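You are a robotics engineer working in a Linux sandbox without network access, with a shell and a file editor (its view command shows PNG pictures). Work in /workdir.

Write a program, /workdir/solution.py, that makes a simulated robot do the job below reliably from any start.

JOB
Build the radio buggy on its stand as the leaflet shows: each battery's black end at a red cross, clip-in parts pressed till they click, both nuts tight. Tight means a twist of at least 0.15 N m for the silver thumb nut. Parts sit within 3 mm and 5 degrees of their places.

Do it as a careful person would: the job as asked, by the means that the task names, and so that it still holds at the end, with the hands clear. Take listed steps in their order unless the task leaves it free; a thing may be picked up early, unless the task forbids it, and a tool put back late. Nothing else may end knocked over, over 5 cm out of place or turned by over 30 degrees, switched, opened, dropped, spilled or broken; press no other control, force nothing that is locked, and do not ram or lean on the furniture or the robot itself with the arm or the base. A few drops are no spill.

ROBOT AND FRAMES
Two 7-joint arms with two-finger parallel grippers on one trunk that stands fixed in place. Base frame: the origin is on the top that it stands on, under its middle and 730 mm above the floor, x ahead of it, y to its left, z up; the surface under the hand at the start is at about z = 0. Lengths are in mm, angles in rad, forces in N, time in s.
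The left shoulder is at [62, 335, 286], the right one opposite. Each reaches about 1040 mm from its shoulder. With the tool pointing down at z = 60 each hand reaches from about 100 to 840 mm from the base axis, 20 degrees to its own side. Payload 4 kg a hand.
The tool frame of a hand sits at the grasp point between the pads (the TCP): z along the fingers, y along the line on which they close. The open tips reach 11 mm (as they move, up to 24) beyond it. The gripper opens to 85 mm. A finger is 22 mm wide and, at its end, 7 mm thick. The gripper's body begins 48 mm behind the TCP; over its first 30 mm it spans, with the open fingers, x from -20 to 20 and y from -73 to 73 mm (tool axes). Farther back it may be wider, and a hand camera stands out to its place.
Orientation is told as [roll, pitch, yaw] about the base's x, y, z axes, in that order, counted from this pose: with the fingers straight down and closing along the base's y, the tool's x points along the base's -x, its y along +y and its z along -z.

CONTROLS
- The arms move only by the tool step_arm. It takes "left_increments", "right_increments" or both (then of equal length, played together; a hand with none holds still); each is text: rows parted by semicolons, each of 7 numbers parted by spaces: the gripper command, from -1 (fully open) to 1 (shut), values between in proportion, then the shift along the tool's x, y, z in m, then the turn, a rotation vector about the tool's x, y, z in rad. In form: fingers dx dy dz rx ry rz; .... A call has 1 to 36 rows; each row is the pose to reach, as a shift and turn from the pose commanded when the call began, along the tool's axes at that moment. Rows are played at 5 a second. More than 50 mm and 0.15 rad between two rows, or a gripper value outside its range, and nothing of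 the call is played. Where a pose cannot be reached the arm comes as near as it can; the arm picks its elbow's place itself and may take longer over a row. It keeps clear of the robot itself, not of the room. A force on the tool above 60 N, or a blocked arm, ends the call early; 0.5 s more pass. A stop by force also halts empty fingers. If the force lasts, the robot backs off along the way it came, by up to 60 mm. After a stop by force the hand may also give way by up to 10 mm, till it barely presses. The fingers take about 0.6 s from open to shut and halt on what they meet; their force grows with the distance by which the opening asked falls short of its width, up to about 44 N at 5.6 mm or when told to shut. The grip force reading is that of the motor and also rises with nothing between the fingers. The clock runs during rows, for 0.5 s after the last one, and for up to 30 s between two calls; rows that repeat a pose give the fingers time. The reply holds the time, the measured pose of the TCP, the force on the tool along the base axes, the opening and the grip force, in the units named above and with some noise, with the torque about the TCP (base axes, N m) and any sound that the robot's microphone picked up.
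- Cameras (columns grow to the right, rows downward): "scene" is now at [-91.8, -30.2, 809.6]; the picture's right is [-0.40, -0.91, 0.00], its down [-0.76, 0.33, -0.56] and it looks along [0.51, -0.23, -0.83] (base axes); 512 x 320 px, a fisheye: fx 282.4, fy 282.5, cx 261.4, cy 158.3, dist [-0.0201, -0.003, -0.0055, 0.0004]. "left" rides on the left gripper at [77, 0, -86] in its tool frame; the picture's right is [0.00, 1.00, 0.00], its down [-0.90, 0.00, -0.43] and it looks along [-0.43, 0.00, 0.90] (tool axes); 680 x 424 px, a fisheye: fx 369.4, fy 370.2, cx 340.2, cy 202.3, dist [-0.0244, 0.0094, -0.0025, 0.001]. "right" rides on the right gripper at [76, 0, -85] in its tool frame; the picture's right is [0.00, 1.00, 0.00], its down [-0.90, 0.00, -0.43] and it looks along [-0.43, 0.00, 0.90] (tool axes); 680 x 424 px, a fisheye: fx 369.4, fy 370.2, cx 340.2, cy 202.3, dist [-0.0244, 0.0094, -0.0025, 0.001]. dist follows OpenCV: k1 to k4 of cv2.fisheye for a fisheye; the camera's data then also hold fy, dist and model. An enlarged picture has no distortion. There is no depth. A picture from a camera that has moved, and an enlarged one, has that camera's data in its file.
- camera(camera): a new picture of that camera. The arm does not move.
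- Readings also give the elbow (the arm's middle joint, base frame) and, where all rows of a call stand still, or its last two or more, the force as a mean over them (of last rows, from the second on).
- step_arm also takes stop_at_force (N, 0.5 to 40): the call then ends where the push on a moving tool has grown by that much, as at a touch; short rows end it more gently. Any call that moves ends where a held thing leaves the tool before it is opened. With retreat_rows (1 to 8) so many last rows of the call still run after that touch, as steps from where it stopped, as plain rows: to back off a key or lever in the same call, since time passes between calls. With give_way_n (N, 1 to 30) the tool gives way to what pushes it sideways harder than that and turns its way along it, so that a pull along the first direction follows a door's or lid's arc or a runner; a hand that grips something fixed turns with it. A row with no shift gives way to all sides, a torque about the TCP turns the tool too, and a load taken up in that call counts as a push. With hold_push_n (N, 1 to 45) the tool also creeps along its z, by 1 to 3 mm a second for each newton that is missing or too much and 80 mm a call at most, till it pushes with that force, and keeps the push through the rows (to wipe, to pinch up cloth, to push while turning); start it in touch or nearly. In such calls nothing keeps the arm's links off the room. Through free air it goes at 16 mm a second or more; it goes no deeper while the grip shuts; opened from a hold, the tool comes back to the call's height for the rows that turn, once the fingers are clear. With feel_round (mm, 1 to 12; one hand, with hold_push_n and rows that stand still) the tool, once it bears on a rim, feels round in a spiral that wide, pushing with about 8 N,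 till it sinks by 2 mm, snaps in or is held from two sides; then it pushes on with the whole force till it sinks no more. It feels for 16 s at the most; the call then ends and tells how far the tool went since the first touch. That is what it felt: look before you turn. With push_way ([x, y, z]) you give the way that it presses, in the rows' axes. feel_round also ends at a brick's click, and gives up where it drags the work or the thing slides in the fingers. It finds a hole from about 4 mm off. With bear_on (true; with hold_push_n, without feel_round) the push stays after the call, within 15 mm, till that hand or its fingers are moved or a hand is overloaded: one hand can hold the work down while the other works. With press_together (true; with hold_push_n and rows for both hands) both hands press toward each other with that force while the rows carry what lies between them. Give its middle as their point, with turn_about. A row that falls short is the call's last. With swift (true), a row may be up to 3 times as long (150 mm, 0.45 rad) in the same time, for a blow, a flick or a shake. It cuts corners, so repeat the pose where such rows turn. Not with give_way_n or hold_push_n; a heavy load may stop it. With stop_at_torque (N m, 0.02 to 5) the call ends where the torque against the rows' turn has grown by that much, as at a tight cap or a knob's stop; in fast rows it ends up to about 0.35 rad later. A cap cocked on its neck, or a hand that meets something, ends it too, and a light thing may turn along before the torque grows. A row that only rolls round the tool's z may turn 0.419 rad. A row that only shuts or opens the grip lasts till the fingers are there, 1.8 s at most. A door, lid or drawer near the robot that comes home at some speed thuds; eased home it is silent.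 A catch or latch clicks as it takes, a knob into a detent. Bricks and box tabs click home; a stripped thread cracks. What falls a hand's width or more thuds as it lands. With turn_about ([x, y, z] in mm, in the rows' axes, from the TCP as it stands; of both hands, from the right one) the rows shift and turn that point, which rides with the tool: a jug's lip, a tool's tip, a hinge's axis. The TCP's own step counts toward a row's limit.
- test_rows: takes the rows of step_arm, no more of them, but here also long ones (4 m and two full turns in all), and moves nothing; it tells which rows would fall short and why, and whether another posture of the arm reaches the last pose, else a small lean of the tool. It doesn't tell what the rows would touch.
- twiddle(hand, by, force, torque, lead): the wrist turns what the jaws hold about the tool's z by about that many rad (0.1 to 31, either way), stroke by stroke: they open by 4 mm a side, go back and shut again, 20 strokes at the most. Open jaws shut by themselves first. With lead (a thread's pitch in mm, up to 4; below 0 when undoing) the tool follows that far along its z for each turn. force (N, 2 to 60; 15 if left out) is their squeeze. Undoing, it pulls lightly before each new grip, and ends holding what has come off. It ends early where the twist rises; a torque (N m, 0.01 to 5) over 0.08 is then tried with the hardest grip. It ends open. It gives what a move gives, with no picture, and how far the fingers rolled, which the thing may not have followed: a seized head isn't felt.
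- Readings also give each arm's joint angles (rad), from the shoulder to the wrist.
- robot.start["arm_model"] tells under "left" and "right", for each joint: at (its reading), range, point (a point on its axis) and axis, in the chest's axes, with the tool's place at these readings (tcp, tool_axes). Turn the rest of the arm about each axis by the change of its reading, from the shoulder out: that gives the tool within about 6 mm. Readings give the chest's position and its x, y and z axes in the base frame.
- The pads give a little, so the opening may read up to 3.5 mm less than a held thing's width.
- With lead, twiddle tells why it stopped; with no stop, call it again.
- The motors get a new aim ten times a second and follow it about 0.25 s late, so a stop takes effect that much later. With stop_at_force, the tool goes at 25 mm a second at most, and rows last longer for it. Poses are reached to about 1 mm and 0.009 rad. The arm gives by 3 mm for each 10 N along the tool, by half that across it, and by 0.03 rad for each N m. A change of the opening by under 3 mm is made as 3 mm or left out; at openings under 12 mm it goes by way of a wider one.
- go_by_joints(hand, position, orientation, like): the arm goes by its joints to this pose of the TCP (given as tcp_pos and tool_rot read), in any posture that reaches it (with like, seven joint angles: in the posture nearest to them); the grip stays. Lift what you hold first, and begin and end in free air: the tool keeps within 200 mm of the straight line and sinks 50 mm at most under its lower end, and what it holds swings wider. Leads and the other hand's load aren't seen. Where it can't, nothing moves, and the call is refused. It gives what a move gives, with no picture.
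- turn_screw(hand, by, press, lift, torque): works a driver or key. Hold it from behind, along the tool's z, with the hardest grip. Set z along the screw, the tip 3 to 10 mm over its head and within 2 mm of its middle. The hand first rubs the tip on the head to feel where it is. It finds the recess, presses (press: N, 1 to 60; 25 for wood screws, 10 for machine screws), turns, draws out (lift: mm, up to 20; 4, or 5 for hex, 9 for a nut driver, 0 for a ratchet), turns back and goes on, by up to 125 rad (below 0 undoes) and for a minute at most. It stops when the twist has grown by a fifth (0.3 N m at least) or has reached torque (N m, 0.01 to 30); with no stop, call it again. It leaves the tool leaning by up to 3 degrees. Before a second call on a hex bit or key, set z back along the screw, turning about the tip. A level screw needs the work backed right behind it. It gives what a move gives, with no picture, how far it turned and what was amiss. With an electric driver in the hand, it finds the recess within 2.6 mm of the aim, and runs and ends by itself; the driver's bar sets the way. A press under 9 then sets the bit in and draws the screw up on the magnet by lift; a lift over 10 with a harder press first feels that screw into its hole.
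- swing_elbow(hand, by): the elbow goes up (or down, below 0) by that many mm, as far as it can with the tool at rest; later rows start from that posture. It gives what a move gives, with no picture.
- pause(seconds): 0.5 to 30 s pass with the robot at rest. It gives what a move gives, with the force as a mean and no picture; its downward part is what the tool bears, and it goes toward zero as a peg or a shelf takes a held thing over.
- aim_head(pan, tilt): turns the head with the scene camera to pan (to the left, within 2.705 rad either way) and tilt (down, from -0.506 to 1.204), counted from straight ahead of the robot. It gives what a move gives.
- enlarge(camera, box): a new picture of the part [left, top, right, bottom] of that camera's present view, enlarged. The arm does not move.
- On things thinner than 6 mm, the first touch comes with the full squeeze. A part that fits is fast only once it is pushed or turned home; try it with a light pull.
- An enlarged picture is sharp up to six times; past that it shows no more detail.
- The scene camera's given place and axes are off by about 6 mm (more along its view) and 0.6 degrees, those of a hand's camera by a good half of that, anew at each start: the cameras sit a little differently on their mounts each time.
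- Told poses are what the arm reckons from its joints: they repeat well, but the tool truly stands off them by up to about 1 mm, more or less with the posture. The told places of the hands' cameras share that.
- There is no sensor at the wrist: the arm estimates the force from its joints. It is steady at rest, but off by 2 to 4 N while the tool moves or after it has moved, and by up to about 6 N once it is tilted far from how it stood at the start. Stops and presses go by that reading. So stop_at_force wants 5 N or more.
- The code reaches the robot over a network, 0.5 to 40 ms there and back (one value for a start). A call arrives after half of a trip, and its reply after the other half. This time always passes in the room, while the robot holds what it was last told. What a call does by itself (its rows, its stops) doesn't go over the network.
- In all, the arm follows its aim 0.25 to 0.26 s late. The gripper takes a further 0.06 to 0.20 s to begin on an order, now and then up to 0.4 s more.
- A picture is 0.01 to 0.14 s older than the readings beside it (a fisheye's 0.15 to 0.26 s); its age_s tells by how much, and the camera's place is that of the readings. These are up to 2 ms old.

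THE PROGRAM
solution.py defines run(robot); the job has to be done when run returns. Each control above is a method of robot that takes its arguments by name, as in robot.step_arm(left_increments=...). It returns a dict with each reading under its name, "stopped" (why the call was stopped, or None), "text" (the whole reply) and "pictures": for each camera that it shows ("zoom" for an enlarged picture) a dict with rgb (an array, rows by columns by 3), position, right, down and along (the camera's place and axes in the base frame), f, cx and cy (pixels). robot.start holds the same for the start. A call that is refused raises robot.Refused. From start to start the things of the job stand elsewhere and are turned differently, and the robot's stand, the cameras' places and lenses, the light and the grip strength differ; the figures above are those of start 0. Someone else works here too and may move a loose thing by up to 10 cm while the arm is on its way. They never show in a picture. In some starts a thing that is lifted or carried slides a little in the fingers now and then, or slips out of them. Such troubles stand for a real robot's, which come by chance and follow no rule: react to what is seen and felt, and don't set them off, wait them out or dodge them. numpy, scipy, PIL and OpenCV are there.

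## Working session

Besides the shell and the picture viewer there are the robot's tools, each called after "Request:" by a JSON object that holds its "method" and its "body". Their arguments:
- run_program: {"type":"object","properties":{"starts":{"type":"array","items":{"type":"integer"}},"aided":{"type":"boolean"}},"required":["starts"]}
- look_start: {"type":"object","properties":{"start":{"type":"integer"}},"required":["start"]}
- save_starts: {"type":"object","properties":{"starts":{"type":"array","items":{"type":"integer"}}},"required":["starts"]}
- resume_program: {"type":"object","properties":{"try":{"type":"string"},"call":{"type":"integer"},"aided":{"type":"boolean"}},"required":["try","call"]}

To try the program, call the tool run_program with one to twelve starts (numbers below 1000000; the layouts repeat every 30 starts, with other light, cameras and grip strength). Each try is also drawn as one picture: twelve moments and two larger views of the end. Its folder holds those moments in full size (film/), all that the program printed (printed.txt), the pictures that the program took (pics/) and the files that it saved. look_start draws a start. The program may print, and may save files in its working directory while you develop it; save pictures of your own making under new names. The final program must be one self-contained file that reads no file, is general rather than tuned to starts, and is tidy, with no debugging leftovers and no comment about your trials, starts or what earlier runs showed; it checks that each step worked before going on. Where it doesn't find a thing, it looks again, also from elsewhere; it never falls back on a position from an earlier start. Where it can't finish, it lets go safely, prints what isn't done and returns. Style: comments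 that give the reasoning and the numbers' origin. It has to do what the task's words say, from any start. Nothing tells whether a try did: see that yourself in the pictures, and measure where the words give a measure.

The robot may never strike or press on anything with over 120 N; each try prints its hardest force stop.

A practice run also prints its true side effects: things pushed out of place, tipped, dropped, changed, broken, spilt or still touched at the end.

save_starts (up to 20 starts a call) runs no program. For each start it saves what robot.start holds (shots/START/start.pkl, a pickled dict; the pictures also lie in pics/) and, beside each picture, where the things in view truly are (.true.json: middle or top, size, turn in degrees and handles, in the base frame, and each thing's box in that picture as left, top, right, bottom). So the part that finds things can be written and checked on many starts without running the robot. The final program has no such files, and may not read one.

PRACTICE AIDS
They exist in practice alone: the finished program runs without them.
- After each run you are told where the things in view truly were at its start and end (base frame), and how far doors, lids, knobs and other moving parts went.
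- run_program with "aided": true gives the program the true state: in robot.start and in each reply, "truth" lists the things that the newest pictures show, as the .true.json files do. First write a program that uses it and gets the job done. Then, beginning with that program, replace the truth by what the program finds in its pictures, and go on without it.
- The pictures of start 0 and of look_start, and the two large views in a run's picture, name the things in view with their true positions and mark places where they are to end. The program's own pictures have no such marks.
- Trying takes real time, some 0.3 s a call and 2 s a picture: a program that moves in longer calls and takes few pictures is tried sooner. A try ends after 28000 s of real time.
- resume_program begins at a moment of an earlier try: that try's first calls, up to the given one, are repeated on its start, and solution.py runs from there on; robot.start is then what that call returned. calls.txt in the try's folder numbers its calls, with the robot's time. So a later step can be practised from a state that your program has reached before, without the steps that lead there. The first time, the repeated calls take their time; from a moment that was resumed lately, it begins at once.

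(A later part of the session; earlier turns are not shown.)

Request:
{"method": "run_program", "body": {"starts": [304,303,24,27]}}

```text
start 304: the program ran to its end; ended at 1089 s after 358 calls; force stops 0; side effects: none; picture: runs/055_start304/film.png
truly, at the start (base frame, mm): geared rear axle middle [281.0, 66.0, 24.0], turned -84.0 degrees; plain front axle middle [322.0, 186.0, 24.0], turned -109.0 degrees; buggy body middle [199.0, -442.0, 16.0], turned 4.0 degrees; toy motor middle [174.0, -19.0, 8.0], turned 22.0 degrees; gearbox cover middle [135.0, 120.0, 14.0], turned -31.0 degrees; axle clamp middle [403.0, -55.0, 11.0], turned 172.0 degrees; orange battery middle [464.0, 231.0, 7.0], turned 95.0 degrees; orange battery middle [556.0, 154.0, 7.0], turned 154.0 degrees; orange battery middle [423.0, 100.0, 17.0], turned -176.0 degrees; radio receiver middle [195.0, -145.0, 9.0], turned 139.0 degrees; buggy bumper middle [594.0, -553.0, 7.0], turned -87.0 degrees; silver thumb nut middle [417.0, -144.0, 14.0], turned -114.0 degrees; silver thumb nut middle [341.0, -386.0, 14.0], turned -104.0 degrees; buggy aerial middle [450.0, -445.0, 58.0], turned -90.0 degrees; buggy wing middle [580.0, -573.0, 18.0], turned -71.0 degrees; buggy leaflet middle [607.0, -221.0, 133.0], turned -95.0 degrees
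truly, at the end (base frame, mm): geared rear axle middle [309.0, -68.0, 45.0], turned -90.0 degrees; plain front axle middle [309.0, -233.0, 45.0], turned -90.0 degrees; buggy body middle [309.0, -160.0, 68.0], turned -90.0 degrees; toy motor middle [174.0, -19.0, 8.0], turned 22.0 degrees; gearbox cover middle [135.0, 120.0, 14.0], turned -31.0 degrees; axle clamp middle [441.0, -230.0, 11.0], turned 105.0 degrees; orange battery middle [464.0, 231.0, 7.0], turned 95.0 degrees; orange battery middle [556.0, 154.0, 7.0], turned 154.0 degrees; orange battery middle [423.0, 100.0, 17.0], turned -176.0 degrees; radio receiver middle [195.0, -145.0, 9.0], turned 139.0 degrees; buggy bumper middle [594.0, -553.0, 7.0], turned -87.0 degrees; silver thumb nut middle [417.0, -144.0, 14.0], turned -114.0 degrees; silver thumb nut middle [341.0, -386.0, 14.0], turned -104.0 degrees; buggy aerial middle [270.0, -188.0, 36.0], turned -27.0 degrees; buggy wing middle [580.0, -573.0, 18.0], turned -71.0 degrees; buggy chassis middle [310.0, -150.0, 54.0], turned -90.0 degrees
rear axle: the axle clamp was in the way
aerial: it has slipped out
aerial: it has slipped out
aerial: there was no way to grip it
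 > 1500: raise RuntimeError('dev time limit')
                                      ^^^^^^^^^^^^^^^^^^^^^^^^^^^^^^^^^^^^
RuntimeError: dev time limit

start 303: the program ran to its end; ended at 1221 s after 388 calls; force stops 0; side effects: none; picture: runs/055_start303/film.png
truly, at the start (base frame, mm): geared rear axle middle [175.0, 179.0, 24.0], turned -58.0 degrees; plain front axle middle [287.0, 374.0, 24.0], turned -89.0 degrees; buggy body middle [251.0, -243.0, 16.0], turned 26.0 degrees; toy motor middle [287.0, 290.0, 8.0], turned -71.0 degrees; gearbox cover middle [130.0, 425.0, 14.0], turned 117.0 degrees; axle clamp middle [345.0, 448.0, 11.0], turned -95.0 degrees; orange battery middle [526.0, 398.0, 7.0], turned 42.0 degrees; orange battery middle [619.0, 310.0, 7.0], turned 34.0 degrees; orange battery middle [415.0, 272.0, 17.0], turned 175.0 degrees; radio receiver middle [513.0, -261.0, 9.0], turned 8.0 degrees; buggy bumper middle [136.0, -26.0, 7.0], turned -149.0 degrees; silver thumb nut middle [385.0, -81.0, 14.0], turned 60.0 degrees; silver thumb nut middle [488.0, -121.0, 14.0], turned -131.0 degrees; buggy aerial middle [450.0, -245.0, 58.0], turned -90.0 degrees; buggy wing middle [443.0, -353.0, 16.0], turned -112.0 degrees; buggy chassis middle [310.0, 50.0, 54.0], turned -90.0 degrees
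truly, at the end (base frame, mm): geared rear axle middle [310.0, 132.0, 45.0], turned -90.0 degrees; plain front axle middle [310.0, -32.0, 45.0], turned 90.0 degrees; buggy body middle [311.0, 40.0, 68.0], turned -90.0 degrees; toy motor middle [287.0, 290.0, 8.0], turned -71.0 degrees; gearbox cover middle [130.0, 425.0, 14.0], turned 117.0 degrees; axle clamp middle [345.0, 448.0, 11.0], turned -95.0 degrees; orange battery middle [526.0, 398.0, 7.0], turned 42.0 degrees; orange battery middle [619.0, 310.0, 7.0], turned 34.0 degrees; orange battery middle [415.0, 272.0, 17.0], turned 175.0 degrees; radio receiver middle [513.0, -261.0, 9.0], turned 8.0 degrees; buggy bumper middle [136.0, -26.0, 7.0], turned -149.0 degrees; silver thumb nut middle [160.0, 110.0, 14.0], turned 12.0 degrees; silver thumb nut middle [488.0, -121.0, 14.0], turned -131.0 degrees; buggy aerial middle [244.0, 40.0, 23.0], turned -138.0 degrees; buggy wing middle [443.0, -353.0, 16.0], turned -112.0 degrees; buggy chassis middle [310.0, 50.0, 54.0], turned -90.0 degrees
front axle: the thumb nut was in the way
aerial: it has slipped out
aerial: the fingers missed it
aerial: it has slipped out
 > 1500: raise RuntimeError('dev time limit')
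                                      ^^^^^^^^^^^^^^^^^^^^^^^^^^^^^^^^^^^^
RuntimeError: dev time limit

start 24: the program ran to its end; ended at 1106 s after 357 calls; force stops 0; side effects: none; picture: runs/055_start24/film.png
truly, at the start (base frame, mm): geared rear axle middle [132.0, 194.0, 24.0], turned -71.0 degrees; plain front axle middle [227.0, 331.0, 24.0], turned -116.0 degrees; buggy body middle [70.0, -210.0, 16.0], turned -171.0 degrees; toy motor middle [463.0, 395.0, 8.0], turned 141.0 degrees; gearbox cover middle [200.0, 462.0, 14.0], turned 30.0 degrees; axle clamp middle [521.0, 271.0, 11.0], turned 47.0 degrees; orange battery middle [238.0, 217.0, 7.0], turned -174.0 degrees; orange battery middle [397.0, 212.0, 18.0], turned -51.0 degrees; orange battery middle [320.0, 180.0, 7.0], turned -50.0 degrees; radio receiver middle [375.0, 22.0, 9.0], turned -168.0 degrees; buggy bumper middle [147.0, -376.0, 7.0], turned -10.0 degrees; silver thumb nut middle [415.0, -33.0, 14.0], turned 9.0 degrees; silver thumb nut middle [341.0, -210.0, 14.0], turned 165.0 degrees; buggy aerial middle [400.0, -295.0, 58.0], turned -90.0 degrees; buggy wing middle [369.0, -450.0, 12.0], turned -52.0 degrees; buggy leaflet middle [564.0, 0.0, 133.0], turned -90.0 degrees
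truly, at the end (base frame, mm): geared rear axle middle [261.0, 82.0, 45.0], turned -90.0 degrees; plain front axle middle [261.0, -81.0, 45.0], turned 90.0 degrees; buggy body middle [261.0, -8.0, 68.0], turned -90.0 degrees; toy motor middle [463.0, 395.0, 8.0], turned 141.0 degrees; gearbox cover middle [200.0, 462.0, 14.0], turned 30.0 degrees; axle clamp middle [521.0, 271.0, 11.0], turned 47.0 degrees; orange battery middle [238.0, 217.0, 7.0], turned -174.0 degrees; orange battery middle [397.0, 212.0, 18.0], turned -51.0 degrees; orange battery middle [320.0, 180.0, 7.0], turned -50.0 degrees; radio receiver middle [375.0, 23.0, 9.0], turned -167.0 degrees; buggy bumper middle [147.0, -376.0, 7.0], turned -10.0 degrees; silver thumb nut middle [415.0, -33.0, 14.0], turned 9.0 degrees; silver thumb nut middle [341.0, -210.0, 14.0], turned 165.0 degrees; buggy aerial middle [358.0, -13.0, 6.0], turned -99.0 degrees; buggy wing middle [369.0, -450.0, 12.0], turned -52.0 degrees; buggy chassis middle [260.0, 0.0, 54.0], turned -90.0 degrees
aerial: it has slipped out
aerial: stopped (left hand): the held thing left the tool; the commanded pose is now the measured one
aerial: it has slipped out
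aerial: it has slipped out
 > 1500: raise RuntimeError('dev time limit')
                                      ^^^^^^^^^^^^^^^^^^^^^^^^^^^^^^^^^^^^
RuntimeError: dev time limit

start 27: the program ran to its end; ended at 1054 s after 348 calls; force stops 0; side effects: none; picture: runs/055_start27/film.png
truly, at the start (base frame, mm): geared rear axle middle [192.0, 130.0, 24.0], turned -96.0 degrees; plain front axle middle [256.0, 233.0, 24.0], turned -100.0 degrees; buggy body middle [189.0, -502.0, 16.0], turned 72.0 degrees; toy motor middle [220.0, 46.0, 8.0], turned 169.0 degrees; gearbox cover middle [62.0, 184.0, 14.0], turned -152.0 degrees; axle clamp middle [396.0, 380.0, 11.0], turned -123.0 degrees; orange battery middle [538.0, 219.0, 7.0], turned -177.0 degrees; orange battery middle [427.0, 99.0, 17.0], turned -13.0 degrees; orange battery middle [339.0, 104.0, 7.0], turned 20.0 degrees; radio receiver middle [580.0, -350.0, 9.0], turned 82.0 degrees; buggy bumper middle [410.0, -106.0, 7.0], turned 73.0 degrees; silver thumb nut middle [387.0, -195.0, 14.0], turned 34.0 degrees; silver thumb nut middle [488.0, -355.0, 14.0], turned -180.0 degrees; buggy aerial middle [450.0, -395.0, 58.0], turned -90.0 degrees; buggy wing middle [474.0, -543.0, 12.0], turned -162.0 degrees; buggy leaflet middle [623.0, -87.0, 133.0], turned -90.0 degrees
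truly, at the end (base frame, mm): geared rear axle middle [310.0, -18.0, 45.0], turned -90.0 degrees; plain front axle middle [310.0, -182.0, 45.0], turned 90.0 degrees; buggy body middle [309.0, -108.0, 68.0], turned -91.0 degrees; toy motor middle [220.0, 46.0, 8.0], turned 169.0 degrees; gearbox cover middle [62.0, 184.0, 14.0], turned -152.0 degrees; axle clamp middle [396.0, 380.0, 11.0], turned -123.0 degrees; orange battery middle [538.0, 219.0, 7.0], turned -177.0 degrees; orange battery middle [427.0, 99.0, 17.0], turned -13.0 degrees; orange battery middle [339.0, 104.0, 7.0], turned 20.0 degrees; radio receiver middle [580.0, -350.0, 9.0], turned 82.0 degrees; buggy bumper middle [160.0, -141.0, 7.0], turned 15.0 degrees; silver thumb nut middle [160.0, -39.0, 14.0], turned -26.0 degrees; silver thumb nut middle [488.0, -355.0, 14.0], turned -180.0 degrees; buggy aerial middle [346.0, -46.0, 42.0], turned -35.0 degrees; buggy wing middle [474.0, -543.0, 12.0], turned -162.0 degrees; buggy chassis middle [310.0, -100.0, 54.0], turned -90.0 degrees
front axle: the thumb nut was in the way
front axle: it does not lie as it did
aerial: it has slipped out
aerial: there was no way to grip it
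aerial: the bumper was in the way
aerial: it has slipped out
 > 1500: raise RuntimeError('dev time limit')
                                      ^^^^^^^^^^^^^^^^^^^^^^^^^^^^^^^^^^^^
RuntimeError: dev time limit
```

```bash
cd /workdir; cut -c1-130 /tmp/reg1; for r in 304 303 24 27; do echo "== $r"; sed -n '/DROP aerial/,$p' runs/055_start$r/log.txt | grep -v "study+\|go_by_joints>" | cut -c1-150 | head -48; done
```

```text
52 thumb nut [155. 458.   4.] -0.00 [ 0.14 -0.99  0.03] was nut(175,504,8)-0.08 7s
54 thumb nut [ 162. -626.   10.] 0.13 [ 0.09 -0.05  0.99] was nut(162,-625,9)0.15 13s
56 thumb nut [ 109. -708.   15.] 0.43 [ 0.05 -0.22  0.97] was nut(122,-684,19)0.31 15s
59 thumb nut [  75. -760.   15.] 0.29 [-0.15 -0.51  0.85] was nut(95,-764,16)0.34 19s
62 battery [ 119. -714.   15.] 0.19 [ 0.34 -0.07 -0.94] was battery(96,-713,17)0.24 11s
64 battery [ 255. -253.   21.] 0.40 [ 0.75 -0.62 -0.23] was body(251,-243,16)0.87 battery(230,-257,9)0.33 11s
67 thumb nut [359. -51.  12.] 0.51 [-0.06  0.03 -1.  ] was nut(356,-50,9)0.41 19s
83 receiver [  84. -459.    7.] 0.39 [-0.    0.03  1.  ] was body(122,-520,16)0.87 receiver(113,-475,9)0.10 28s
95 aerial [ 307. -220.   37.] 0.31 [-0.95 -0.3   0.03] was aerial(323,-227,33)-0.12 22s
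96 aerial [ 475. -580.   23.] 0.19 [-0.52 -0.71  0.47] was wing(476,-588,11)0.88 aerial(475,-557,-12)-0.49 21s
97 aerial [ 181. -837.    5.] 0.12 [-0.2  -0.97 -0.12] was aerial(164,-835,10)0.15 19s
99 aerial [ 150. -840.   13.] 0.17 [-0.33  0.92 -0.2 ] was aerial(123,-874,10)0.13 19s
103 aerial [ 479. -578.   19.] 0.15 [-0.88  0.36  0.32] was wing(475,-587,11)0.90 aerial(495,-572,-9)-0.37 21s
120 front axle [ 300. -132.   24.] 0.53 [-1.    0.    0.08] was aerial(311,-133,24)0.57 front(321,-100,7)-0.98 32s
125 wing [303. 102.  76.] -0.08 [-0.96 -0.    0.29] was wing(294,62,32)0.08 29s
126 wing [331. -64.  76.] -0.06 [-0.94  0.03  0.33] was wing(329,-59,32)-0.29 27s
129 motor [332. -80.  26.] -0.05 [ 0.06 -0.01 -1.  ] was motor(325,-136,17)-0.02 29s
130 motor [ 208. -149.   16.] 0.44 [ 0.64  0.26 -0.72] was wing(209,-149,11)0.80 motor(239,-114,9)0.34 28s
131 motor [ 180. -284.   15.] 0.39 [ 0.72 -0.58  0.38] was body(240,-360,16)0.83 motor(178,-282,10)0.33 24s
151 body [ 306. -106.   84.] 0.54 [-0.05 -0.16  0.99] was body(305,-110,82)0.52 33s
152 body [ 306. -114.   85.] 0.84 [0.06 0.17 0.98] was body(306,-114,79)0.46 42s
155 body [284.  87.  84.] 0.83 [-0.01 -0.01  1.  ] was body(279,92,62)0.09 22s
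156 body [298.  87.  76.] 0.27 [ 0.14  0.23 -0.96] was body(282,85,74)0.30 31s
164 wing [190. -83.  29.] -0.20 [-0.99 -0.09 -0.12] was wing(193,-84,16)-0.14 17s
165 wing [ 200. -186.   76.] -0.20 [-0.96  0.01  0.28] was wing(185,-227,31)-0.56 23s
169 bumper [212. -74.  65.] 0.17 [ 0.18 -0.45  0.88] was bumper(212,-84,60)0.18 41s
170 bumper [ 223. -131.   34.] 0.13 [-0.73  0.03  0.68] was bumper(220,-231,31)0.05 32s
0 battery [ 228. -143.   45.] 0.84 [-0.02  0.15  0.99] was battery(228,-143,44)0.86 40s
17 battery [ 229. -143.   45.] 0.81 [-0.03 -0.95 -0.31] was battery(229,-142,45)0.81 battery(215,-129,46)0.86 41s
66 receiver [289.  -3.  55.] 0.85 [ 0.31 -0.95 -0.04] was receiver(289,-2,55)0.83 45s
68 thumb nut [334. -43.  81.] 0.91 [-0.    0.01  1.  ] was nut(333,-43,80)0.91 51s
70 wing [ 443. -353.   16.] 0.81 [-0.93  0.01  0.38] was wing(443,-353,16)0.81 20s
76 receiver [ 291. -198.   44.] 0.87 [-0.03 -0.01 -1.  ] was receiver(290,-198,44)0.90 41s
79 aerial [ 394. -134.    6.] 0.61 [ 0.87 -0.5  -0.04] was aerial(393,-134,5)0.60 48s
80 aerial [ 394. -134.    6.] 0.69 [ 1.    0.09 -0.04] was aerial(394,-133,5)0.69 50s
82 wing [ 510. -503.   15.] 0.83 [0.93 0.11 0.35] was wing(510,-503,14)0.83 25s
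85 battery [ 456. -196.    7.] 0.93 [-0.   -0.84  0.54] was battery(455,-196,7)0.95 22s
87 bumper [ 293. -223.   68.] 0.87 [ 0.49 -0.    0.87] was bumper(293,-222,67)0.87 36s
89 aerial [324. -74. 114.] 0.69 [-0.   -0.01  1.  ] was aerial(324,-73,113)0.68 35s
93 bumper [ 334. -299.    7.] 0.83 [-0.13 -0.01  0.99] was bumper(334,-298,7)0.83 46s
110 front axle [265. 144.  24.] 0.80 [ 0.98 -0.   -0.18] was front(265,143,23)0.81 29s
112 battery [433.  33.  17.] 0.94 [0.01 0.13 0.99] was battery(433,33,17)0.95 31s
113 wing [ 442. -352.   15.] 0.85 [ 0.92 -0.01  0.39] was wing(442,-352,15)0.86 27s
115 aerial [ 450. -445.   57.] 0.71 [ 0. -0.  1.] was aerial(450,-445,56)0.71 17s
117 aerial [ 545. -142.   45.] 0.19 [ 0.1   0.04 -0.99] was aerial(449,-245,55)0.59 18s
118 wing [ 580. -573.   18.] 0.83 [-1.    0.   -0.02] was wing(580,-572,17)0.83 bumper(594,-552,7)0.95 29s
119 motor [317.  -1.  48.] 0.95 [-0.87  0.5   0.02] was motor(316,0,47)0.95 42s
121 front axle [311.  81.  44.] 0.76 [0.14 0.01 0.99] was front(310,80,43)0.78 23s
122 front axle [311.  81.  44.] 0.74 [-0.14  0.    0.99] was front(311,81,44)0.74 23s
127 wing [ 405. -332.   15.] 0.84 [-0.94  0.11  0.33] was wing(405,-332,14)0.82 24s
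132 motor [ 166. -134.    9.] 0.87 [-0.5  -0.01 -0.87] was wing(208,-148,11)0.84 motor(166,-134,8)0.90 35s
133 axle clamp [306. -36.  53.] 0.77 [ 0.08 -0.09 -0.99] was axle(305,-36,53)0.78 46s
139 rear axle [248.  85.  24.] 0.75 [-1.    0.   -0.03] was battery(246,116,7)0.75 rear(247,85,24)0.74 26s
141 battery [367.  11.  13.] 0.90 [ 0.26 -0.55  0.79] was battery(366,11,12)0.92 15s
146 body [295. -71.  78.] 0.83 [-0.04 -0.33  0.94] was body(295,-70,78)0.85 21s
147 aerial [ 451. -345.   57.] 0.71 [0. 0. 1.] was aerial(450,-344,56)0.66 8s
148 gearbox cover [315. -27.  33.] 0.82 [ 0.69 -0.04  0.72] was cover(315,-27,33)0.86 18s
153 body [ 305. -114.   85.] 0.84 [0.05 0.16 0.99] was body(304,-114,84)0.84 20s
== 304
 186  507.4  DROP aerial [ 344.12 -120.35  108.85]
 190  512.2  TROUBLE aerial it has slipped out
 192  514.7  went right 0.01 [352.5 -61.7 229.1] took 1.14 at [ 0.87  0.44 -0.01  1.59  0.18  1.33 -2.52]
 194  516.4  search [ 351.6  -111.77    0.  ] 735 axle(441,-229,11)0.83 nut(417,-143,14)0.92 receiver(195,-145,8)0.81 motor(174,-19,7)0.93 aerial(413,
 195  527.4  went right 0.02 [415.2 -69.6 234.2] took 1.05 at [ 0.78  0.51  0.02  1.45  0.19  1.38 -2.39]
 196  527.4  inspect aerial nut(418,-143,14)0.94 aerial(414,-120,5)0.64
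 196  527.4  study aerial(414,-120,5)0.64
 197  542.6  went right 0.01 [457.5 -91.  133.5] took 7.57 at [ 0.53  0.88 -0.01  1.17  0.    1.56 -0.02]
 199  545.1  went right 0.02 [410.7 -67.1 133.4] took 2.42 at [ 0.84  0.73 -0.02  1.48  0.33  1.3   0.57]
 201  550.5  went right 0.02 [ 416.  -170.9  133.8] took 5.30 at [ 0.07  0.43  0.02  2.1  -0.75  0.74 -1.02]
 202  550.5  settle aerial(413,-120,6)0.65 [-81.93   1.02   2.65]
 202  550.5  plan aerial right 3.89 True 0.58 1.04 1
 204  593.5  went right 0.02 [ 422.1 -110.8   76.2] took 11.44 at [ 0.43  0.94 -0.02  1.31 -0.13  1.45  2.71]
 205  593.5  approach 0.85 0.77 0.01 -0.05
 208  597.8  grasp False 12.00 11.80 [ 0.42 -0.1   0.69] [0.6 0.  0.3]
 210  598.9  in hand [0.85 0.86 0.88 0.86] [0. 0. 0.] [-0. -0.  0.]
 211  600.5  went right 0.05 [ 393.6 -116.5  132.4] took 1.04 at [ 0.43  0.81 -0.05  1.4  -0.11  1.5   2.68]
 212  604.7  went right 0.01 [ 333.6 -114.6  132.1] took 4.20 at [ 0.75  0.88 -0.01  1.39  0.11  1.66  1.51]
 213  609.0  went right 0.01 [ 272.8 -113.6  131.6] took 4.30 at [ 1.1   0.95 -0.01  1.51  0.32  1.7   0.22]
 213  609.0  DROP aerial [ 270.43 -135.72  107.83]
 217  614.2  TROUBLE aerial it has slipped out
 219  619.3  went right 0.02 [ 234.9 -182.6  228.5] took 3.74 at [ 0.5  -0.28  0.01  2.4  -0.21  0.79  0.69]
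 221  621.0  search [ 261.6  -141.77    0.  ] 735 axle(441,-229,11)0.83 receiver(194,-145,8)0.99 nut(416,-143,14)0.96 motor(173,-20,7)0.86
 221  621.0  study aerial(276,-202,62)0.00
 222  632.7  went right 0.04 [ 279.6 -252.8  190.9] took 5.16 at [-0.24  0.06  0.04  2.38 -0.57  0.93 -0.89]
 224  636.1  went right 0.03 [ 194.4 -248.   165.6] took 3.30 at [ 0.52  0.06 -0.01  2.38 -0.    0.94 -0.01]
 225  639.3  went right 0.09 [ 229.5 -177.7  190.4] took 3.20 at [ 1.27  0.06 -0.09  2.38  0.57  0.94  0.86]
 227  641.4  went right 0.03 [ 273.7 -149.5  189.8] took 2.02 at [ 0.95  0.37 -0.03  1.94  0.28  1.24  0.44]
 228  641.4  settle aerial(269,-188,35)0.83 [  10.16   50.88 -128.87]
 229  658.6  went right 0.01 [ 242.6 -228.4  265.1] took 2.58 at [ 0.19 -0.37  0.01  2.32 -0.25  1.01  0.97]
 230  658.6  inspect aerial receiver(194,-145,8)0.96
 231  666.1  went right 0.03 [ 258.9 -191.3  234.7] took 1.67 at [ 0.54 -0.08 -0.03  2.19 -0.04  1.01  1.03]
 232  666.1  search [ 261.6  -201.77    0.  ] 726 receiver(194,-145,8)0.99 axle(440,-228,11)0.75 nut(417,-142,14)0.95 nut(342,-384,14)0.93
 233  677.4  went right 0.06 [ 423.2 -329.7  397. ] took 2.26 at [ 0.03 -0.09  0.04  1.7  -0.01  1.25  0.5 ]
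 234  679.5  went right 0.02 [ 388.9 -553.5  581.9] took 2.10 at [-0.58 -0.1   0.01  1.2   0.    1.51 -0.  ]
 235  683.1  went left 0.01 [267.7  34.  236. ] took 3.58 at [ 0.96  0.2  -0.01  1.87  0.03  1.06 -0.99]
 236  683.1  search [261.6   38.23   0.  ] 632 cover(135,119,15)0.86 receiver(192,-146,8)0.92 motor(173,-19,7)0.96 battery(422,98,16)0.80
 237  694.5  went left 0.01 [457.8 329.7 582.4] took 3.61 at [ 0.01 -0.1   0.01  1.2   0.    1.5  -0.  ]
 238  697.5  went right 0.15 [ 327.6 -417.3  234.2] took 2.98 at [-0.44  0.02 -0.14  2.1   0.03  1.   -0.76]
 239  697.5  search [ 321.6  -411.77    0.  ] 560 axle(438,-230,12)0.76 nut(340,-385,14)0.94
 240  703.8  went right 0.04 [ 233.3 -192.4  239. ] took 3.21 at [ 0.56 -0.14 -0.11  2.22 -0.    1.04  0.12]
 241  707.1  went right 0.04 [  41.5 -169.2  234. ] took 3.30 at [ 1.58 -0.3  -0.03  2.35 -0.04  1.07  1.02]
 242  707.1  search [  51.6  -171.77    0.  ] 540 receiver(194,-145,8)0.77 motor(173,-18,7)0.84
 243  714.1  went right 0.02 [443.7 -11.9 234.2] took 3.00 at [ 0.67  0.48 -0.02  1.46 -0.    1.17  0.36]
 244  714.1  search [441.6  -21.77   0.  ] 509 nut(416,-144,14)0.91 battery(421,99,15)0.84
 245  722.7  went right 0.06 [ 366.4 -446.2  268.7] took 3.39 at [-0.31  0.07  0.05  1.92  0.    1.12 -0.16]
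 246  725.9  went right 0.04 [  80.  -480.6  234.5] took 3.20 at [-1.36 -0.33  0.03  2.37  0.04  1.09 -0.72]
 247  725.9  search [  81.6  -471.77    0.  ] 453
== 303
 215  635.0  DROP aerial [350.1  106.45 108.49]
 219  640.1  TROUBLE aerial it has slipped out
 221  644.4  went right 0.01 [ 545.5 -235.8  408. ] took 2.83 at [ 0.09  0.22 -0.01  1.33 -0.14  1.3   0.75]
 222  647.3  went right 0.05 [ 389.  -553.8  581.9] took 2.90 at [-0.55 -0.1   0.04  1.2   0.01  1.5  -0.  ]
 223  650.5  went left 0.35 [328.  147.9 227.5] took 3.18 at [ 0.1  -0.   -0.35  2.19 -0.23  0.74  0.76]
 225  651.9  search [353.93 102.9    0.  ] 922 nut(159,111,14)0.93 motor(287,290,7)0.80
 225  651.9  study aerial(329,95,76)0.00
 226  664.0  went left 0.04 [279.1  93.4 205.8] took 3.60 at [ 1.22  0.07 -0.04  2.3   0.71  0.75  1.36]
 228  669.9  went left 0.01 [377.4  95.7 205.6] took 5.81 at [ 0.47  0.61  0.01  1.46 -0.21  1.51 -0.4 ]
 230  672.2  went left 0.01 [352.1 137.4 205.9] took 2.22 at [ 0.19  0.32  0.01  1.97 -0.52  1.09 -0.93]
 231  672.2  settle aerial(380,101,0)0.14 [-67.91  78.12  70.69]
 232  688.4  went left 0.03 [307.7 316.6 227.7] took 3.05 at [ 0.26 -0.18 -0.02  2.34  0.26  0.82 -0.96]
 233  688.4  search [353.93 342.9    0.  ] 836 battery(526,398,6)0.87 axle(346,448,11)0.90 battery(414,272,16)0.88 motor(286,291,7)0.89
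 234  695.9  went left 0.09 [426.4 484.5 581.7] took 3.54 at [-0.31 -0.1   0.07  1.2   0.01  1.5  -0.01]
 235  699.2  went right 0.09 [ 324.4 -179.2  231.2] took 3.27 at [ 0.24 -0.05 -0.09  2.22 -0.26  0.79  0.89]
 237  700.8  search [ 353.93 -137.1     0.  ] 747 receiver(514,-260,8)0.98 nut(487,-119,14)0.98
 237  700.8  study aerial(318,-72,68)0.00
 238  710.4  went right 0.01 [265.5 -75.7 200.1] took 3.45 at [1.33 0.12 0.01 2.27 0.7  0.77 1.3 ]
 240  713.8  went right 0.01 [313.8 -20.4 199.7] took 3.32 at [ 1.05  0.62 -0.01  1.46  0.23  1.5   0.44]
 242  716.8  went right 0.04 [ 495.9 -264.1  379.2] took 2.90 at [0.26 0.26 0.04 1.33 0.1  1.5  0.23]
 243  719.5  went right 0.06 [ 389.2 -553.8  582.4] took 2.70 at [-0.54 -0.1   0.05  1.2   0.01  1.5  -0.01]
 244  722.5  went left 0.02 [517.5 163.1 396.5] took 2.97 at [0.48 0.34 0.02 1.18 0.19 1.52 0.36]
 245  725.2  went left 0.02 [ 294.3 -115.8  197.4] took 2.70 at [ 1.28  0.79 -0.02  1.14  0.35  1.56  0.73]
 246  725.2  settle aerial(318,-31,34)0.30 [-51.3   79.9   33.39]
 247  741.1  went left 0.01 [170.3 146.6 227.7] took 3.73 at [ 0.64 -0.18  0.01  2.33 -0.32  0.98  1.65]
 248  741.1  search [143.93 102.9    0.  ] 692 bumper(132,-25,7)0.95 nut(158,111,14)1.00 motor(286,289,7)0.90
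 248  741.1  study aerial(264,79,76)0.00
 249  754.5  went left 0.01 [288.7  37.2 205.6] took 5.32 at [ 0.94  0.6  -0.01  1.48  0.05  1.54  0.09]
 251  758.3  went left 0.03 [287.  121.2 205.5] took 3.71 at [ 0.3   0.2   0.03  2.14 -0.56  1.01 -0.96]
 253  763.7  went left 0.06 [240.   36.4 205. ] took 5.31 at [ 1.27  0.44 -0.06  1.77  0.36  1.31  0.61]
 254  763.7  settle aerial(288,22,43)0.28 [-81.34  21.92  19.46]
 254  763.7  study aerial(262,42,76)0.00
 255  776.9  went left 0.02 [287.1   0.1 205.7] took 2.35 at [ 0.98  0.67 -0.02  1.35  0.03  1.6   0.05]
 257  780.9  went left 0.01 [284.7  84.6 206.1] took 3.91 at [ 0.39  0.22  0.01  2.11 -0.59  0.98 -1.05]
 259  786.5  went left 0.05 [237.5  -0.4 205.6] took 5.52 at [ 1.31  0.51 -0.05  1.65  0.35  1.37  0.6 ]
 260  786.5  settle aerial(288,68,42)0.23 [ 70.09  71.05 -56.02]
 261  800.4  went left 0.01 [517.9 376.8 227.7] took 4.31 at [-0.01  0.28  0.01  1.84  0.17  0.79 -0.61]
 262  800.4  search [563.93 402.9    0.  ] 625 battery(527,399,6)0.94 battery(619,311,7)0.94 battery(413,273,16)0.96
 263  808.3  went left 0.03 [426.6 483.7 582.4] took 2.77 at [-0.38 -0.1   0.02  1.2   0.    1.5  -0.  ]
 264  812.1  went right 0.01 [ 390.  -282.6  385.6] took 3.77 at [ 0.04 -0.11  0.02  1.74 -0.13  1.31  1.06]
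 265  815.9  went right 0.04 [ 156.4 -165.4  231.2] took 3.80 at [ 0.59 -0.12 -0.04  2.28 -0.28  1.12  2.13]
 266  815.9  search [ 113.93 -137.1     0.  ] 584 bumper(134,-26,7)0.95
 267  823.6  went right 0.03 [ 388.8 -283.3  385.5] took 3.84 at [ 0.02 -0.11  0.01  1.74 -0.14  1.31  1.07]
 268  827.4  went right 0.08 [ 389.3 -553.6  582.5] took 3.80 at [-0.52 -0.1   0.07  1.2   0.02  1.5  -0.02]
 269  835.0  went left 0.05 [189.1 434.3 227.9] took 7.58 at [-0.36 -0.12 -0.04  2.29  0.21  1.16 -2.4 ]
 270  835.0  search [143.93 462.9    0.  ] 519 cover(129,426,15)0.83 motor(283,289,7)0.80
 271  847.1  went left 0.03 [426.4 483.3 582.2] took 7.70 at [-0.37 -0.1   0.02  1.2   0.01  1.5  -0.  ]
 272  850.0  went right 0.05 [ 456.6 -308.8  231.2] took 2.88 at [-0.12  0.15 -0.05  2.   -0.21  0.77  0.73]
== 24
 178  528.9  DROP aerial [224.18  18.25 109.05]
 182  534.0  TROUBLE aerial it has slipped out
 184  536.1  went right 0.11 [ 388.8 -553.1  581.6] took 0.67 at [-0.49 -0.1   0.09  1.2   0.02  1.5  -0.01]
 185  537.2  went left 0.05 [265.3   5.3 221.7] took 1.08 at [ 0.8   0.4  -0.05  1.69 -0.2   1.25  2.37]
 187  538.7  search [213.1    8.31   0.  ] 856 battery(237,216,6)0.84 receiver(375,22,8)1.00 battery(321,180,6)0.93
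 187  538.7  study aerial(380,22,10)0.00 receiver(375,22,8)1.00
 188  548.4  went left 0.05 [472.2 204.1 391.8] took 4.17 at [ 0.24  0.14  0.02  1.45 -0.11  1.37  1.19]
 189  552.6  went left 0.08 [426.4 483.9 581.8] took 4.20 at [-0.32 -0.1   0.07  1.2   0.01  1.5  -0.01]
 190  555.2  went right 0.01 [ 550.1 -272.5  372.8] took 2.57 at [ 0.11  0.29  0.04  1.32 -0.07  1.35 -0.33]
 191  557.6  went right 0.01 [397.7  22.2 145.2] took 2.40 at [ 0.71  0.69 -0.01  1.42 -0.15  1.2  -0.65]
 193  560.3  went right 0.01 [ 551.3 -278.3  374.3] took 2.61 at [ 0.06  0.29  0.    1.31 -0.08  1.35 -0.32]
 194  562.8  went right 0.03 [ 388.8 -553.4  582. ] took 2.50 at [-0.57 -0.1   0.03  1.2  -0.    1.5   0.  ]
 195  565.4  went left 0.02 [518.3 221.3 346.8] took 2.57 at [ 0.01  0.15  0.02  1.68 -0.43  1.04 -0.61]
 196  567.9  went left 0.03 [378.2  66.1 134.5] took 2.50 at [ 0.34  0.41 -0.03  2.15 -0.86  0.58 -1.21]
 198  570.5  went left 0.02 [520.1 225.5 347.4] took 2.51 at [-0.02  0.15  0.    1.67 -0.43  1.04 -0.6 ]
 199  573.1  went left 0.02 [426.5 483.5 582.3] took 2.60 at [-0.38 -0.1   0.01  1.2   0.    1.5  -0.  ]
 200  575.7  went right 0.01 [ 536.1 -247.2  352.9] took 2.56 at [-0.04  0.16  0.02  1.65 -0.44  1.03 -0.64]
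 201  578.3  went right 0.01 [377.1 -26.9 136.6] took 2.60 at [ 0.46  0.43 -0.01  2.1  -0.88  0.56 -1.29]
 202  578.3  settle receiver(375,22,8)0.95 [ 0.18 -0.5  -0.26]
 202  578.3  settle aerial(440,-31,67)-0.54 [-27.84 -18.94  93.74]
 202  578.3  study aerial(244,11,94)0.00
 203  611.1  went right 0.03 [ 536.7 -247.6  353.8] took 2.80 at [-0.04  0.16  0.03  1.65 -0.45  1.03 -0.63]
 204  613.9  went right 0.07 [ 388.6 -553.4  582.5] took 2.80 at [-0.53 -0.1   0.06  1.2   0.01  1.5  -0.01]
 205  616.1  went left 0.02 [467.  224.3 380. ] took 2.17 at [ 0.08  0.14 -0.02  1.51 -0.22  1.35 -0.45]
 206  618.2  went left 0.00 [280.8  34.5 219.5] took 2.10 at [ 0.57  0.37 -0.    1.82 -0.45  1.21 -0.89]
 208  621.6  went left 0.02 [267.1 -26.5 219.1] took 3.31 at [ 1.03  0.67 -0.02  1.29  0.01  1.65 -0.01]
 210  624.2  went left 0.03 [222.8 -28.9 219.1] took 2.51 at [ 1.36  0.54 -0.03  1.54  0.32  1.44  0.61]
 211  624.2  settle aerial(235,-35,52)0.29 [ 50.32  96.2  -93.  ]
 212  634.6  went left 0.01 [258.3 245.2 221.2] took 3.50 at [ 0.32 -0.33  0.01  2.46 -0.09  0.74  0.28]
 213  634.6  search [303.1  218.31   0.  ] 772 receiver(373,22,8)0.95 battery(236,217,5)0.92 battery(319,180,5)0.91 battery(396,212,17)0.94
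 213  634.6  study aerial(266,114,76)0.00
 214  644.3  went left 0.01 [227.7  90.6 200.9] took 3.62 at [ 1.41  0.21 -0.01  2.13  0.51  1.04  0.89]
 216  647.3  went left 0.01 [289.7  77.3 201.3] took 2.92 at [ 0.89  0.54 -0.01  1.61  0.07  1.46  0.13]
 218  649.7  went left 0.00 [310.1 116.7 201. ] took 2.33 at [ 0.5   0.47  0.    1.73 -0.22  1.37 -0.41]
 219  649.7  settle aerial(243,72,45)0.23 [  29.21   96.3  -133.34]
 220  663.0  went left 0.01 [466.3 275.5 368.2] took 2.10 at [ 0.05  0.18  0.01  1.47 -0.12  1.43 -0.2 ]
 221  665.5  went left 0.05 [427.5 483.  581. ] took 2.50 at [-0.35 -0.1   0.03  1.2   0.01  1.5  -0.01]
 222  669.6  went right 0.06 [ 280.1 -243.2  228.4] took 4.08 at [ 0.02 -0.2  -0.04  2.35 -0.32  0.86  1.18]
 223  669.6  search [ 303.1  -201.69    0.  ] 696 bumper(147,-375,7)0.92 nut(341,-209,14)1.00
 223  669.6  study aerial(268,-123,67)0.00
 224  679.4  went right 0.21 [ 215.4 -121.4  194.5] took 4.54 at [ 1.29  0.01 -0.21  2.41  0.69  0.81  1.13]
 226  682.3  went right 0.04 [269.1 -71.1 194.4] took 2.82 at [1.11 0.49 0.04 1.72 0.21 1.36 0.41]
 228  685.4  went right 0.00 [ 319.4 -124.   194.5] took 3.02 at [ 0.47  0.5  -0.    1.71 -0.21  1.37 -0.38]
 229  685.4  settle aerial(265,-66,36)0.09 [-20.95 111.58 -47.63]
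 230  698.4  went right 0.03 [ 473.3 -323.1  364.8] took 2.38 at [-0.04  0.2   0.02  1.45 -0.11  1.44 -0.18]
 231  700.5  went right 0.06 [ 388.7 -553.6  581.5] took 2.10 at [-0.54 -0.1   0.05  1.2   0.01  1.5  -0.01]
 232  704.7  went left 0.05 [353.5 193.  384.9] took 4.16 at [ 0.26 -0.17 -0.02  1.8  -0.17  1.26  0.92]
 233  708.1  went left 0.01 [ 78.8 151.8 221.4] took 3.40 at [ 0.95 -0.23 -0.01  2.4  -0.33  1.02  1.83]
== 27
 208  575.8  DROP aerial [335.31 -98.09 108.54]
 212  580.9  TROUBLE aerial it has slipped out
 214  584.8  went right 0.02 [ 296.3 -147.4  219.1] took 2.44 at [ 0.48 -0.07 -0.02  2.28 -0.23  0.7   0.7 ]
 216  586.6  search [ 323.49 -103.95    0.  ] 785 bumper(410,-105,6)0.98 nut(160,-40,14)0.96 motor(220,44,7)0.86
 216  586.6  study aerial(298,-102,94)0.00
 217  597.4  went right 0.46 [ 254.7 -102.4  217.1] took 3.31 at [ 0.88  0.03 -0.46  2.29  0.66  0.84  1.35]
 219  600.8  went right 0.03 [297.2 -58.7 217.4] took 3.32 at [ 1.02  0.51 -0.03  1.59  0.24  1.46  0.45]
 221  606.7  went right 0.14 [ 298.8 -143.8  217.1] took 5.81 at [ 0.33  0.02  0.14  2.3  -0.64  0.84 -1.32]
 222  606.7  settle aerial(347,-151,40)0.81 [ 11.73 -31.7   91.11]
 223  622.4  went right 0.10 [ 294.6 -150.8  259.6] took 3.48 at [ 0.77 -0.11 -0.08  2.16  0.25  0.91 -0.98]
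 224  622.4  inspect aerial bumper(410,-105,6)0.98 aerial(346,-151,40)0.80
 224  622.4  study aerial(346,-151,40)0.80
 225  631.4  went right 0.01 [ 384.  -171.8  163.2] took 2.41 at [ 0.18  0.54 -0.01  1.76 -0.33  1.23 -0.55]
 227  635.0  went right 0.02 [ 366.9 -113.4  162.9] took 3.19 at [ 0.71  0.64 -0.02  1.55  0.15  1.4   0.26]
 229  636.6  went right 0.01 [ 383.2 -129.2  163.8] took 1.53 at [ 0.54  0.67 -0.01  1.5  -0.01  1.45 -0.01]
 230  636.6  settle aerial(346,-151,39)0.83 [-32.07 -76.1  142.41]
 232  676.7  went right 0.06 [ 346.4 -188.3  138.8] took 8.47 at [ 0.41  0.29 -0.06  2.16  0.02  0.7   2.66]
 234  683.6  shoved [ 346.85 -190.03   93.49] [ 346.85 -157.03   93.49] [ 347.  -157.8   93.8] [-1.  -0.3  0.2]
 235  685.3  TROUBLE aerial there was no way to grip it
 236  687.7  went right 0.00 [ 372.1 -195.5  259.4] took 2.36 at [ 0.17  0.19 -0.    1.84 -0.27  1.22  2.04]
 238  689.3  inspect aerial bumper(409,-104,6)0.98 aerial(347,-150,39)0.66
 238  689.3  study aerial(347,-150,39)0.66
 239  702.9  went right 0.02 [ 346.4 -106.7  162.2] took 5.12 at [ 0.88  0.56 -0.02  1.71  0.3   1.26  0.53]
 241  706.1  went right 0.01 [ 390.2 -149.8  162.5] took 3.12 at [ 0.36  0.64 -0.01  1.57 -0.16  1.38 -0.29]
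 243  708.3  went right 0.01 [ 368.9 -186.6  162.2] took 2.12 at [ 0.05  0.41  0.01  2.   -0.51  1.01 -0.76]
 244  708.3  settle aerial(346,-151,39)0.83 [ 0.76 -1.8  -1.86]
 245  741.1  went right 0.08 [ 363.6 -129.2  225. ] took 2.80 at [ 0.52  0.06 -0.08  2.14  0.03  0.67 -0.08]
 246  741.1  inspect bumper bumper(410,-105,6)1.00
 246  741.1  study bumper(410,-105,6)1.00
 247  748.1  went right 0.01 [ 447.  -125.3  128.7] took 2.42 at [ 0.26  0.73  0.01  1.52 -0.35  1.26 -0.61]
 248  748.1  settle level bumper(410,-105,6)1.00
 249  755.4  went right 0.00 [ 532.7 -357.5  351. ] took 2.66 at [-0.17  0.31  0.    1.36 -0.18  1.38 -0.3 ]
 250  757.3  went right 0.02 [ 389.2 -553.3  582.4] took 1.90 at [-0.58 -0.1   0.01  1.2   0.01  1.5  -0.  ]
 252  760.7  went left 0.02 [546.6  90.9 356.8] took 1.97 at [ 0.47  0.35  0.01  1.3   0.01  1.22 -0.31]
 253  762.8  went left 0.01 [ 409.2 -106.4   80.5] took 2.10 at [ 0.9   0.81  0.    1.39  0.01  0.94 -0.61]
 254  762.8  approach 0.98 0.45 0.00 -0.16
 257  767.2  grasp False 27.60 28 [-0.07  0.17 -0.14] [1.8 0.  0. ]
 259  768.3  in hand [0.92 0.97 0.96 0.96] [-0.61 -0.13  0.26] [-0.15  0.37  0.03]
 260  770.4  went left 0.01 [ 409.7 -106.1  160.5] took 1.46 at [ 0.89  0.71 -0.01  1.3   0.01  1.13 -0.6 ]
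 261  772.6  went left 0.05 [ 157.4 -141.4  161. ] took 2.20 at [ 1.34  0.56 -0.05  1.6   0.04  1.   -0.09]
 262  774.4  went left 0.02 [ 158.8 -140.8   51.3] took 1.80 at [ 1.35  0.73 -0.02  1.71  0.03  0.71 -0.08]
 263  774.4  in hand [0.96 0.98 0.98 0.98] [0. 0. 0.] [-0.  0.  0.]
 267  779.6  TROUBLE aerial the bumper was in the way
 268  782.2  went left 0.01 [458.2  10.  340.4] took 2.52 at [ 0.67  0.29 -0.01  1.45  0.02  1.14 -0.04]
 269  784.6  went left 0.00 [457.1 329.6 582.5] took 2.40 at [ 0.  -0.1  0.   1.2  0.   1.5 -0. ]
 270  788.8  went right 0.03 [ 320.3 -195.5  258.7] took 4.18 at [ 0.23 -0.12 -0.02  2.18 -0.26  0.91  0.94]
 271  788.8  inspect aerial aerial(347,-151,39)0.81
 271  788.8  study aerial(347,-151,39)0.81
```

```bash
cd /workdir && tail -4 /tmp/reg1 | cut -c1-130; for r in 304 303 24 27; do echo "== $r"; sed -n '/DROP aerial/,$p' runs/055_start$r/log.txt | grep "^ *[0-9]" | grep -v "study+\|go_by_joints>\| went \|in hand" | sed -E 's/ (axle|nut|receiver|motor|cover|battery|bumper|wing)\([-0-9,]*\)[0-9.]*//g; s/  +/ /g' | awk '{$2="";print}' | cut -c1-95 | grep -v "search \[[^a]*$" | tail -n +5 | tr '\n' '|' ; echo; done
```

```text
146 body [295. -71.  78.] 0.83 [-0.04 -0.33  0.94] was body(295,-70,78)0.85 21s
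147 aerial [ 451. -345.   57.] 0.71 [0. 0. 1.] was aerial(450,-344,56)0.66 8s
148 gearbox cover [315. -27.  33.] 0.82 [ 0.69 -0.04  0.72] was cover(315,-27,33)0.86 18s
153 body [ 305. -114.   85.] 0.84 [0.05 0.16 0.99] was body(304,-114,84)0.84 20s
== 304
196  study aerial(414,-120,5)0.64|202  settle aerial(413,-120,6)0.65 [-81.93 1.02 2.65]|202  plan aerial right 3.89 True 0.58 1.04 1|205  approach 0.85 0.77 0.01 -0.05|208  grasp False 12.00 11.80 [ 0.42 -0.1 0.69] [0.6 0. 0.3]|213  DROP aerial [ 270.43 -135.72 107.83]|217  TROUBLE aerial it has slipped out|221  study aerial(276,-202,62)0.00|228  settle aerial(269,-188,35)0.83 [ 10.16 50.88 -128.87]|230  inspect aerial|314  study aerial(242,-236,10)0.00|327  settle aerial(269,-188,36)0.76 [ 36.67 20.87 -37.95]|329  inspect aerial aerial(269,-188,36)0.81|329  study aerial(269,-188,36)0.81|341  settle aerial(269,-188,35)0.81 [ 1.21 -6.98 8.19]|345  shoved [ 246.95 -149.78 75.55] [ 263.45 -178.36 75.55] [ 263.4 -178.4 75.2] [-1.3 0.8 -0.1|346  TROUBLE aerial there was no way to grip it|349  inspect aerial aerial(269,-187,35)0.77|349  study aerial(269,-187,35)0.77|358  settle aerial(269,-188,36)0.81 [-13.41 71.81 -83.22]|
== 303
237  study aerial(318,-72,68)0.00|246  settle aerial(318,-31,34)0.30 [-51.3 79.9 33.39]|248  study aerial(264,79,76)0.00|254  settle aerial(288,22,43)0.28 [-81.34 21.92 19.46]|254  study aerial(262,42,76)0.00|260  settle aerial(288,68,42)0.23 [ 70.09 71.05 -56.02]|273  study aerial(458,-327,19)0.00|279  settle [ 7.49 -2.75 0.47]|279  settle aerial(525,-263,69)-0.20 [116.02 134.25 11.44]|304  search [473.93 -17.1 0. ] 245 aerial(379,104,5)0.89|308  inspect aerial aerial(379,101,5)0.58|308  study aerial(379,101,5)0.58|314  settle aerial(380,102,5)0.81 [ -3.54 -121.65 4.79]|314  plan aerial left 5.31 True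 0.24 1.57 1|317  approach 0.91 1.26 0.01 -0.09|320  grasp False 0.00 11.80 [-1.54 0.97 -5.14] [-0.9 -2. 9.8]|322  TROUBLE aerial the fingers missed it|325  inspect aerial aerial(369,104,5)0.73|325  study aerial(369,104,5)0.73|331  settle aerial(368,103,5)0.82 [ -6.95 -56.06 1.78]|331  plan aerial right 7.44 False 0.33 0.03 1|337  approach 0.87 0.33 0.01 0.06|340  grasp False 11.50 11.80 [-0.27 0.06 0.37] [ 0. -0.5 -1. ]|348  plan aerial left 2.52 True 1.07 0.52 1|357  approach 0.88 1.48 0.02 0.00|360  grasp False 11.90 11.80 [-0.19 0.22 0.13] [-2.2 1.1 1.9]|367  DROP aerial [286.64 35.87 108.78]|371  TROUBLE aerial it has slipped out|375  study aerial(255,37,10)0.00|388  settle aerial(243,40,23)0.81 [ -81.98 10.66 -130.25]|
== 24
202  settle aerial(440,-31,67)-0.54 [-27.84 -18.94 93.74]|202  study aerial(244,11,94)0.00|211  settle aerial(235,-35,52)0.29 [ 50.32 96.2 -93. ]|213  study aerial(266,114,76)0.00|219  settle aerial(243,72,45)0.23 [ 29.21 96.3 -133.34]|223  study aerial(268,-123,67)0.00|229  settle aerial(265,-66,36)0.09 [-20.95 111.58 -47.63]|234  search [ 33.1 128.31 0. ] 657 aerial(120,8,5)0.89|236  inspect aerial aerial(122,8,5)0.58|236  study aerial(122,8,5)0.58|245  settle aerial(121,8,5)0.76 [147.37 13.91 5.7 ]|245  plan aerial left 5.72 False 0.21 0.24 1|253  approach 0.91 1.70 0.00 0.32|256  grasp False 12.40 11.80 [-0.26 -0.69 0.17] [1.7 0.8 0.9]|260  TROUBLE aerial stopped (left hand): the held thing left the tool; the commanded pose is no|265  search [ 243.1 -201.69 0. ] 869 aerial(232,-198,5)0.93|267  inspect aerial aerial(232,-199,5)0.63|267  study aerial(232,-199,5)0.63|273  settle aerial(232,-198,6)0.64 [ 2.32 0.51 -0.16]|273  plan aerial left 2.83 True 0.82 0.78 1|279  approach 0.85 0.11 0.01 -0.16|282  grasp False 12.10 11.80 [-0.15 -0.2 0.08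] [2.4 0.8 0.1]|286  DROP aerial [229.06 -7.52 108.57]|290  TROUBLE aerial it has slipped out|294  study aerial(213,-23,10)0.00|303  settle aerial(161,-7,6)0.84 [ 28.16 -89.01 -27.1 ]|305  inspect aerial aerial(163,-7,5)0.66|305  study aerial(163,-7,5)0.66|311  settle aerial(162,-7,5)0.72 [-166.99 -0.4 -7.16]|311  plan aerial left 5.02 True 0.32 1.31 1|321  approach 0.84 0.61 0.00 0.02|324  grasp False 12.10 11.80 [-0.42 -0.42 0.08] [ 0.2 -0.4 1. ]|329  DROP aerial [303.22 1.43 108.33]|333  TROUBLE aerial it has slipped out|338  study aerial(285,1,94)0.00|344  settle aerial(356,-12,5)0.80 [-89.29 62.13 -92.23]|346  inspect aerial aerial(356,-12,5)0.58|346  study aerial(356,-12,5)0.58|357  settle aerial(357,-12,5)0.78 [-25.21 3.41 1.5 ]|357  plan aerial left 5.00 True 0.13 1.57 1|
== 27
224  inspect aerial aerial(346,-151,40)0.80|224  study aerial(346,-151,40)0.80|230  settle aerial(346,-151,39)0.83 [-32.07 -76.1 142.41]|234  shoved [ 346.85 -190.03 93.49] [ 346.85 -157.03 93.49] [ 347. -157.8 93.8] [-1. -0.3 0.2]|235  TROUBLE aerial there was no way to grip it|238  inspect aerial aerial(347,-150,39)0.66|238  study aerial(347,-150,39)0.66|244  settle aerial(346,-151,39)0.83 [ 0.76 -1.8 -1.86]|246  inspect bumper|246  study|248  settle level|254  approach 0.98 0.45 0.00 -0.16|257  grasp False 27.60 28 [-0.07 0.17 -0.14] [1.8 0. 0. ]|267  TROUBLE aerial the bumper was in the way|271  inspect aerial aerial(347,-151,39)0.81|271  study aerial(347,-151,39)0.81|277  settle aerial(346,-151,39)0.83 [-46.55 -80.66 151.6 ]|277  plan aerial right 4.45 True 0.56 0.78 1|280  approach 0.86 0.33 0.01 0.02|283  grasp False 12.40 11.80 [ 0.05 -0.06 -0.02] [-1.1 1.9 0.3]|286  DROP aerial [350.39 -41.87 108.92]|290  TROUBLE aerial it has slipped out|294  study aerial(329,-175,75)0.00|304  settle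 aerial(302,-131,53)0.36 [-42.66 56.47 18.92]|304  study aerial(323,-10,76)0.00|315  settle aerial(346,-45,41)0.85 [-18.43 -16.59 -12.69]|319  inspect aerial|
```

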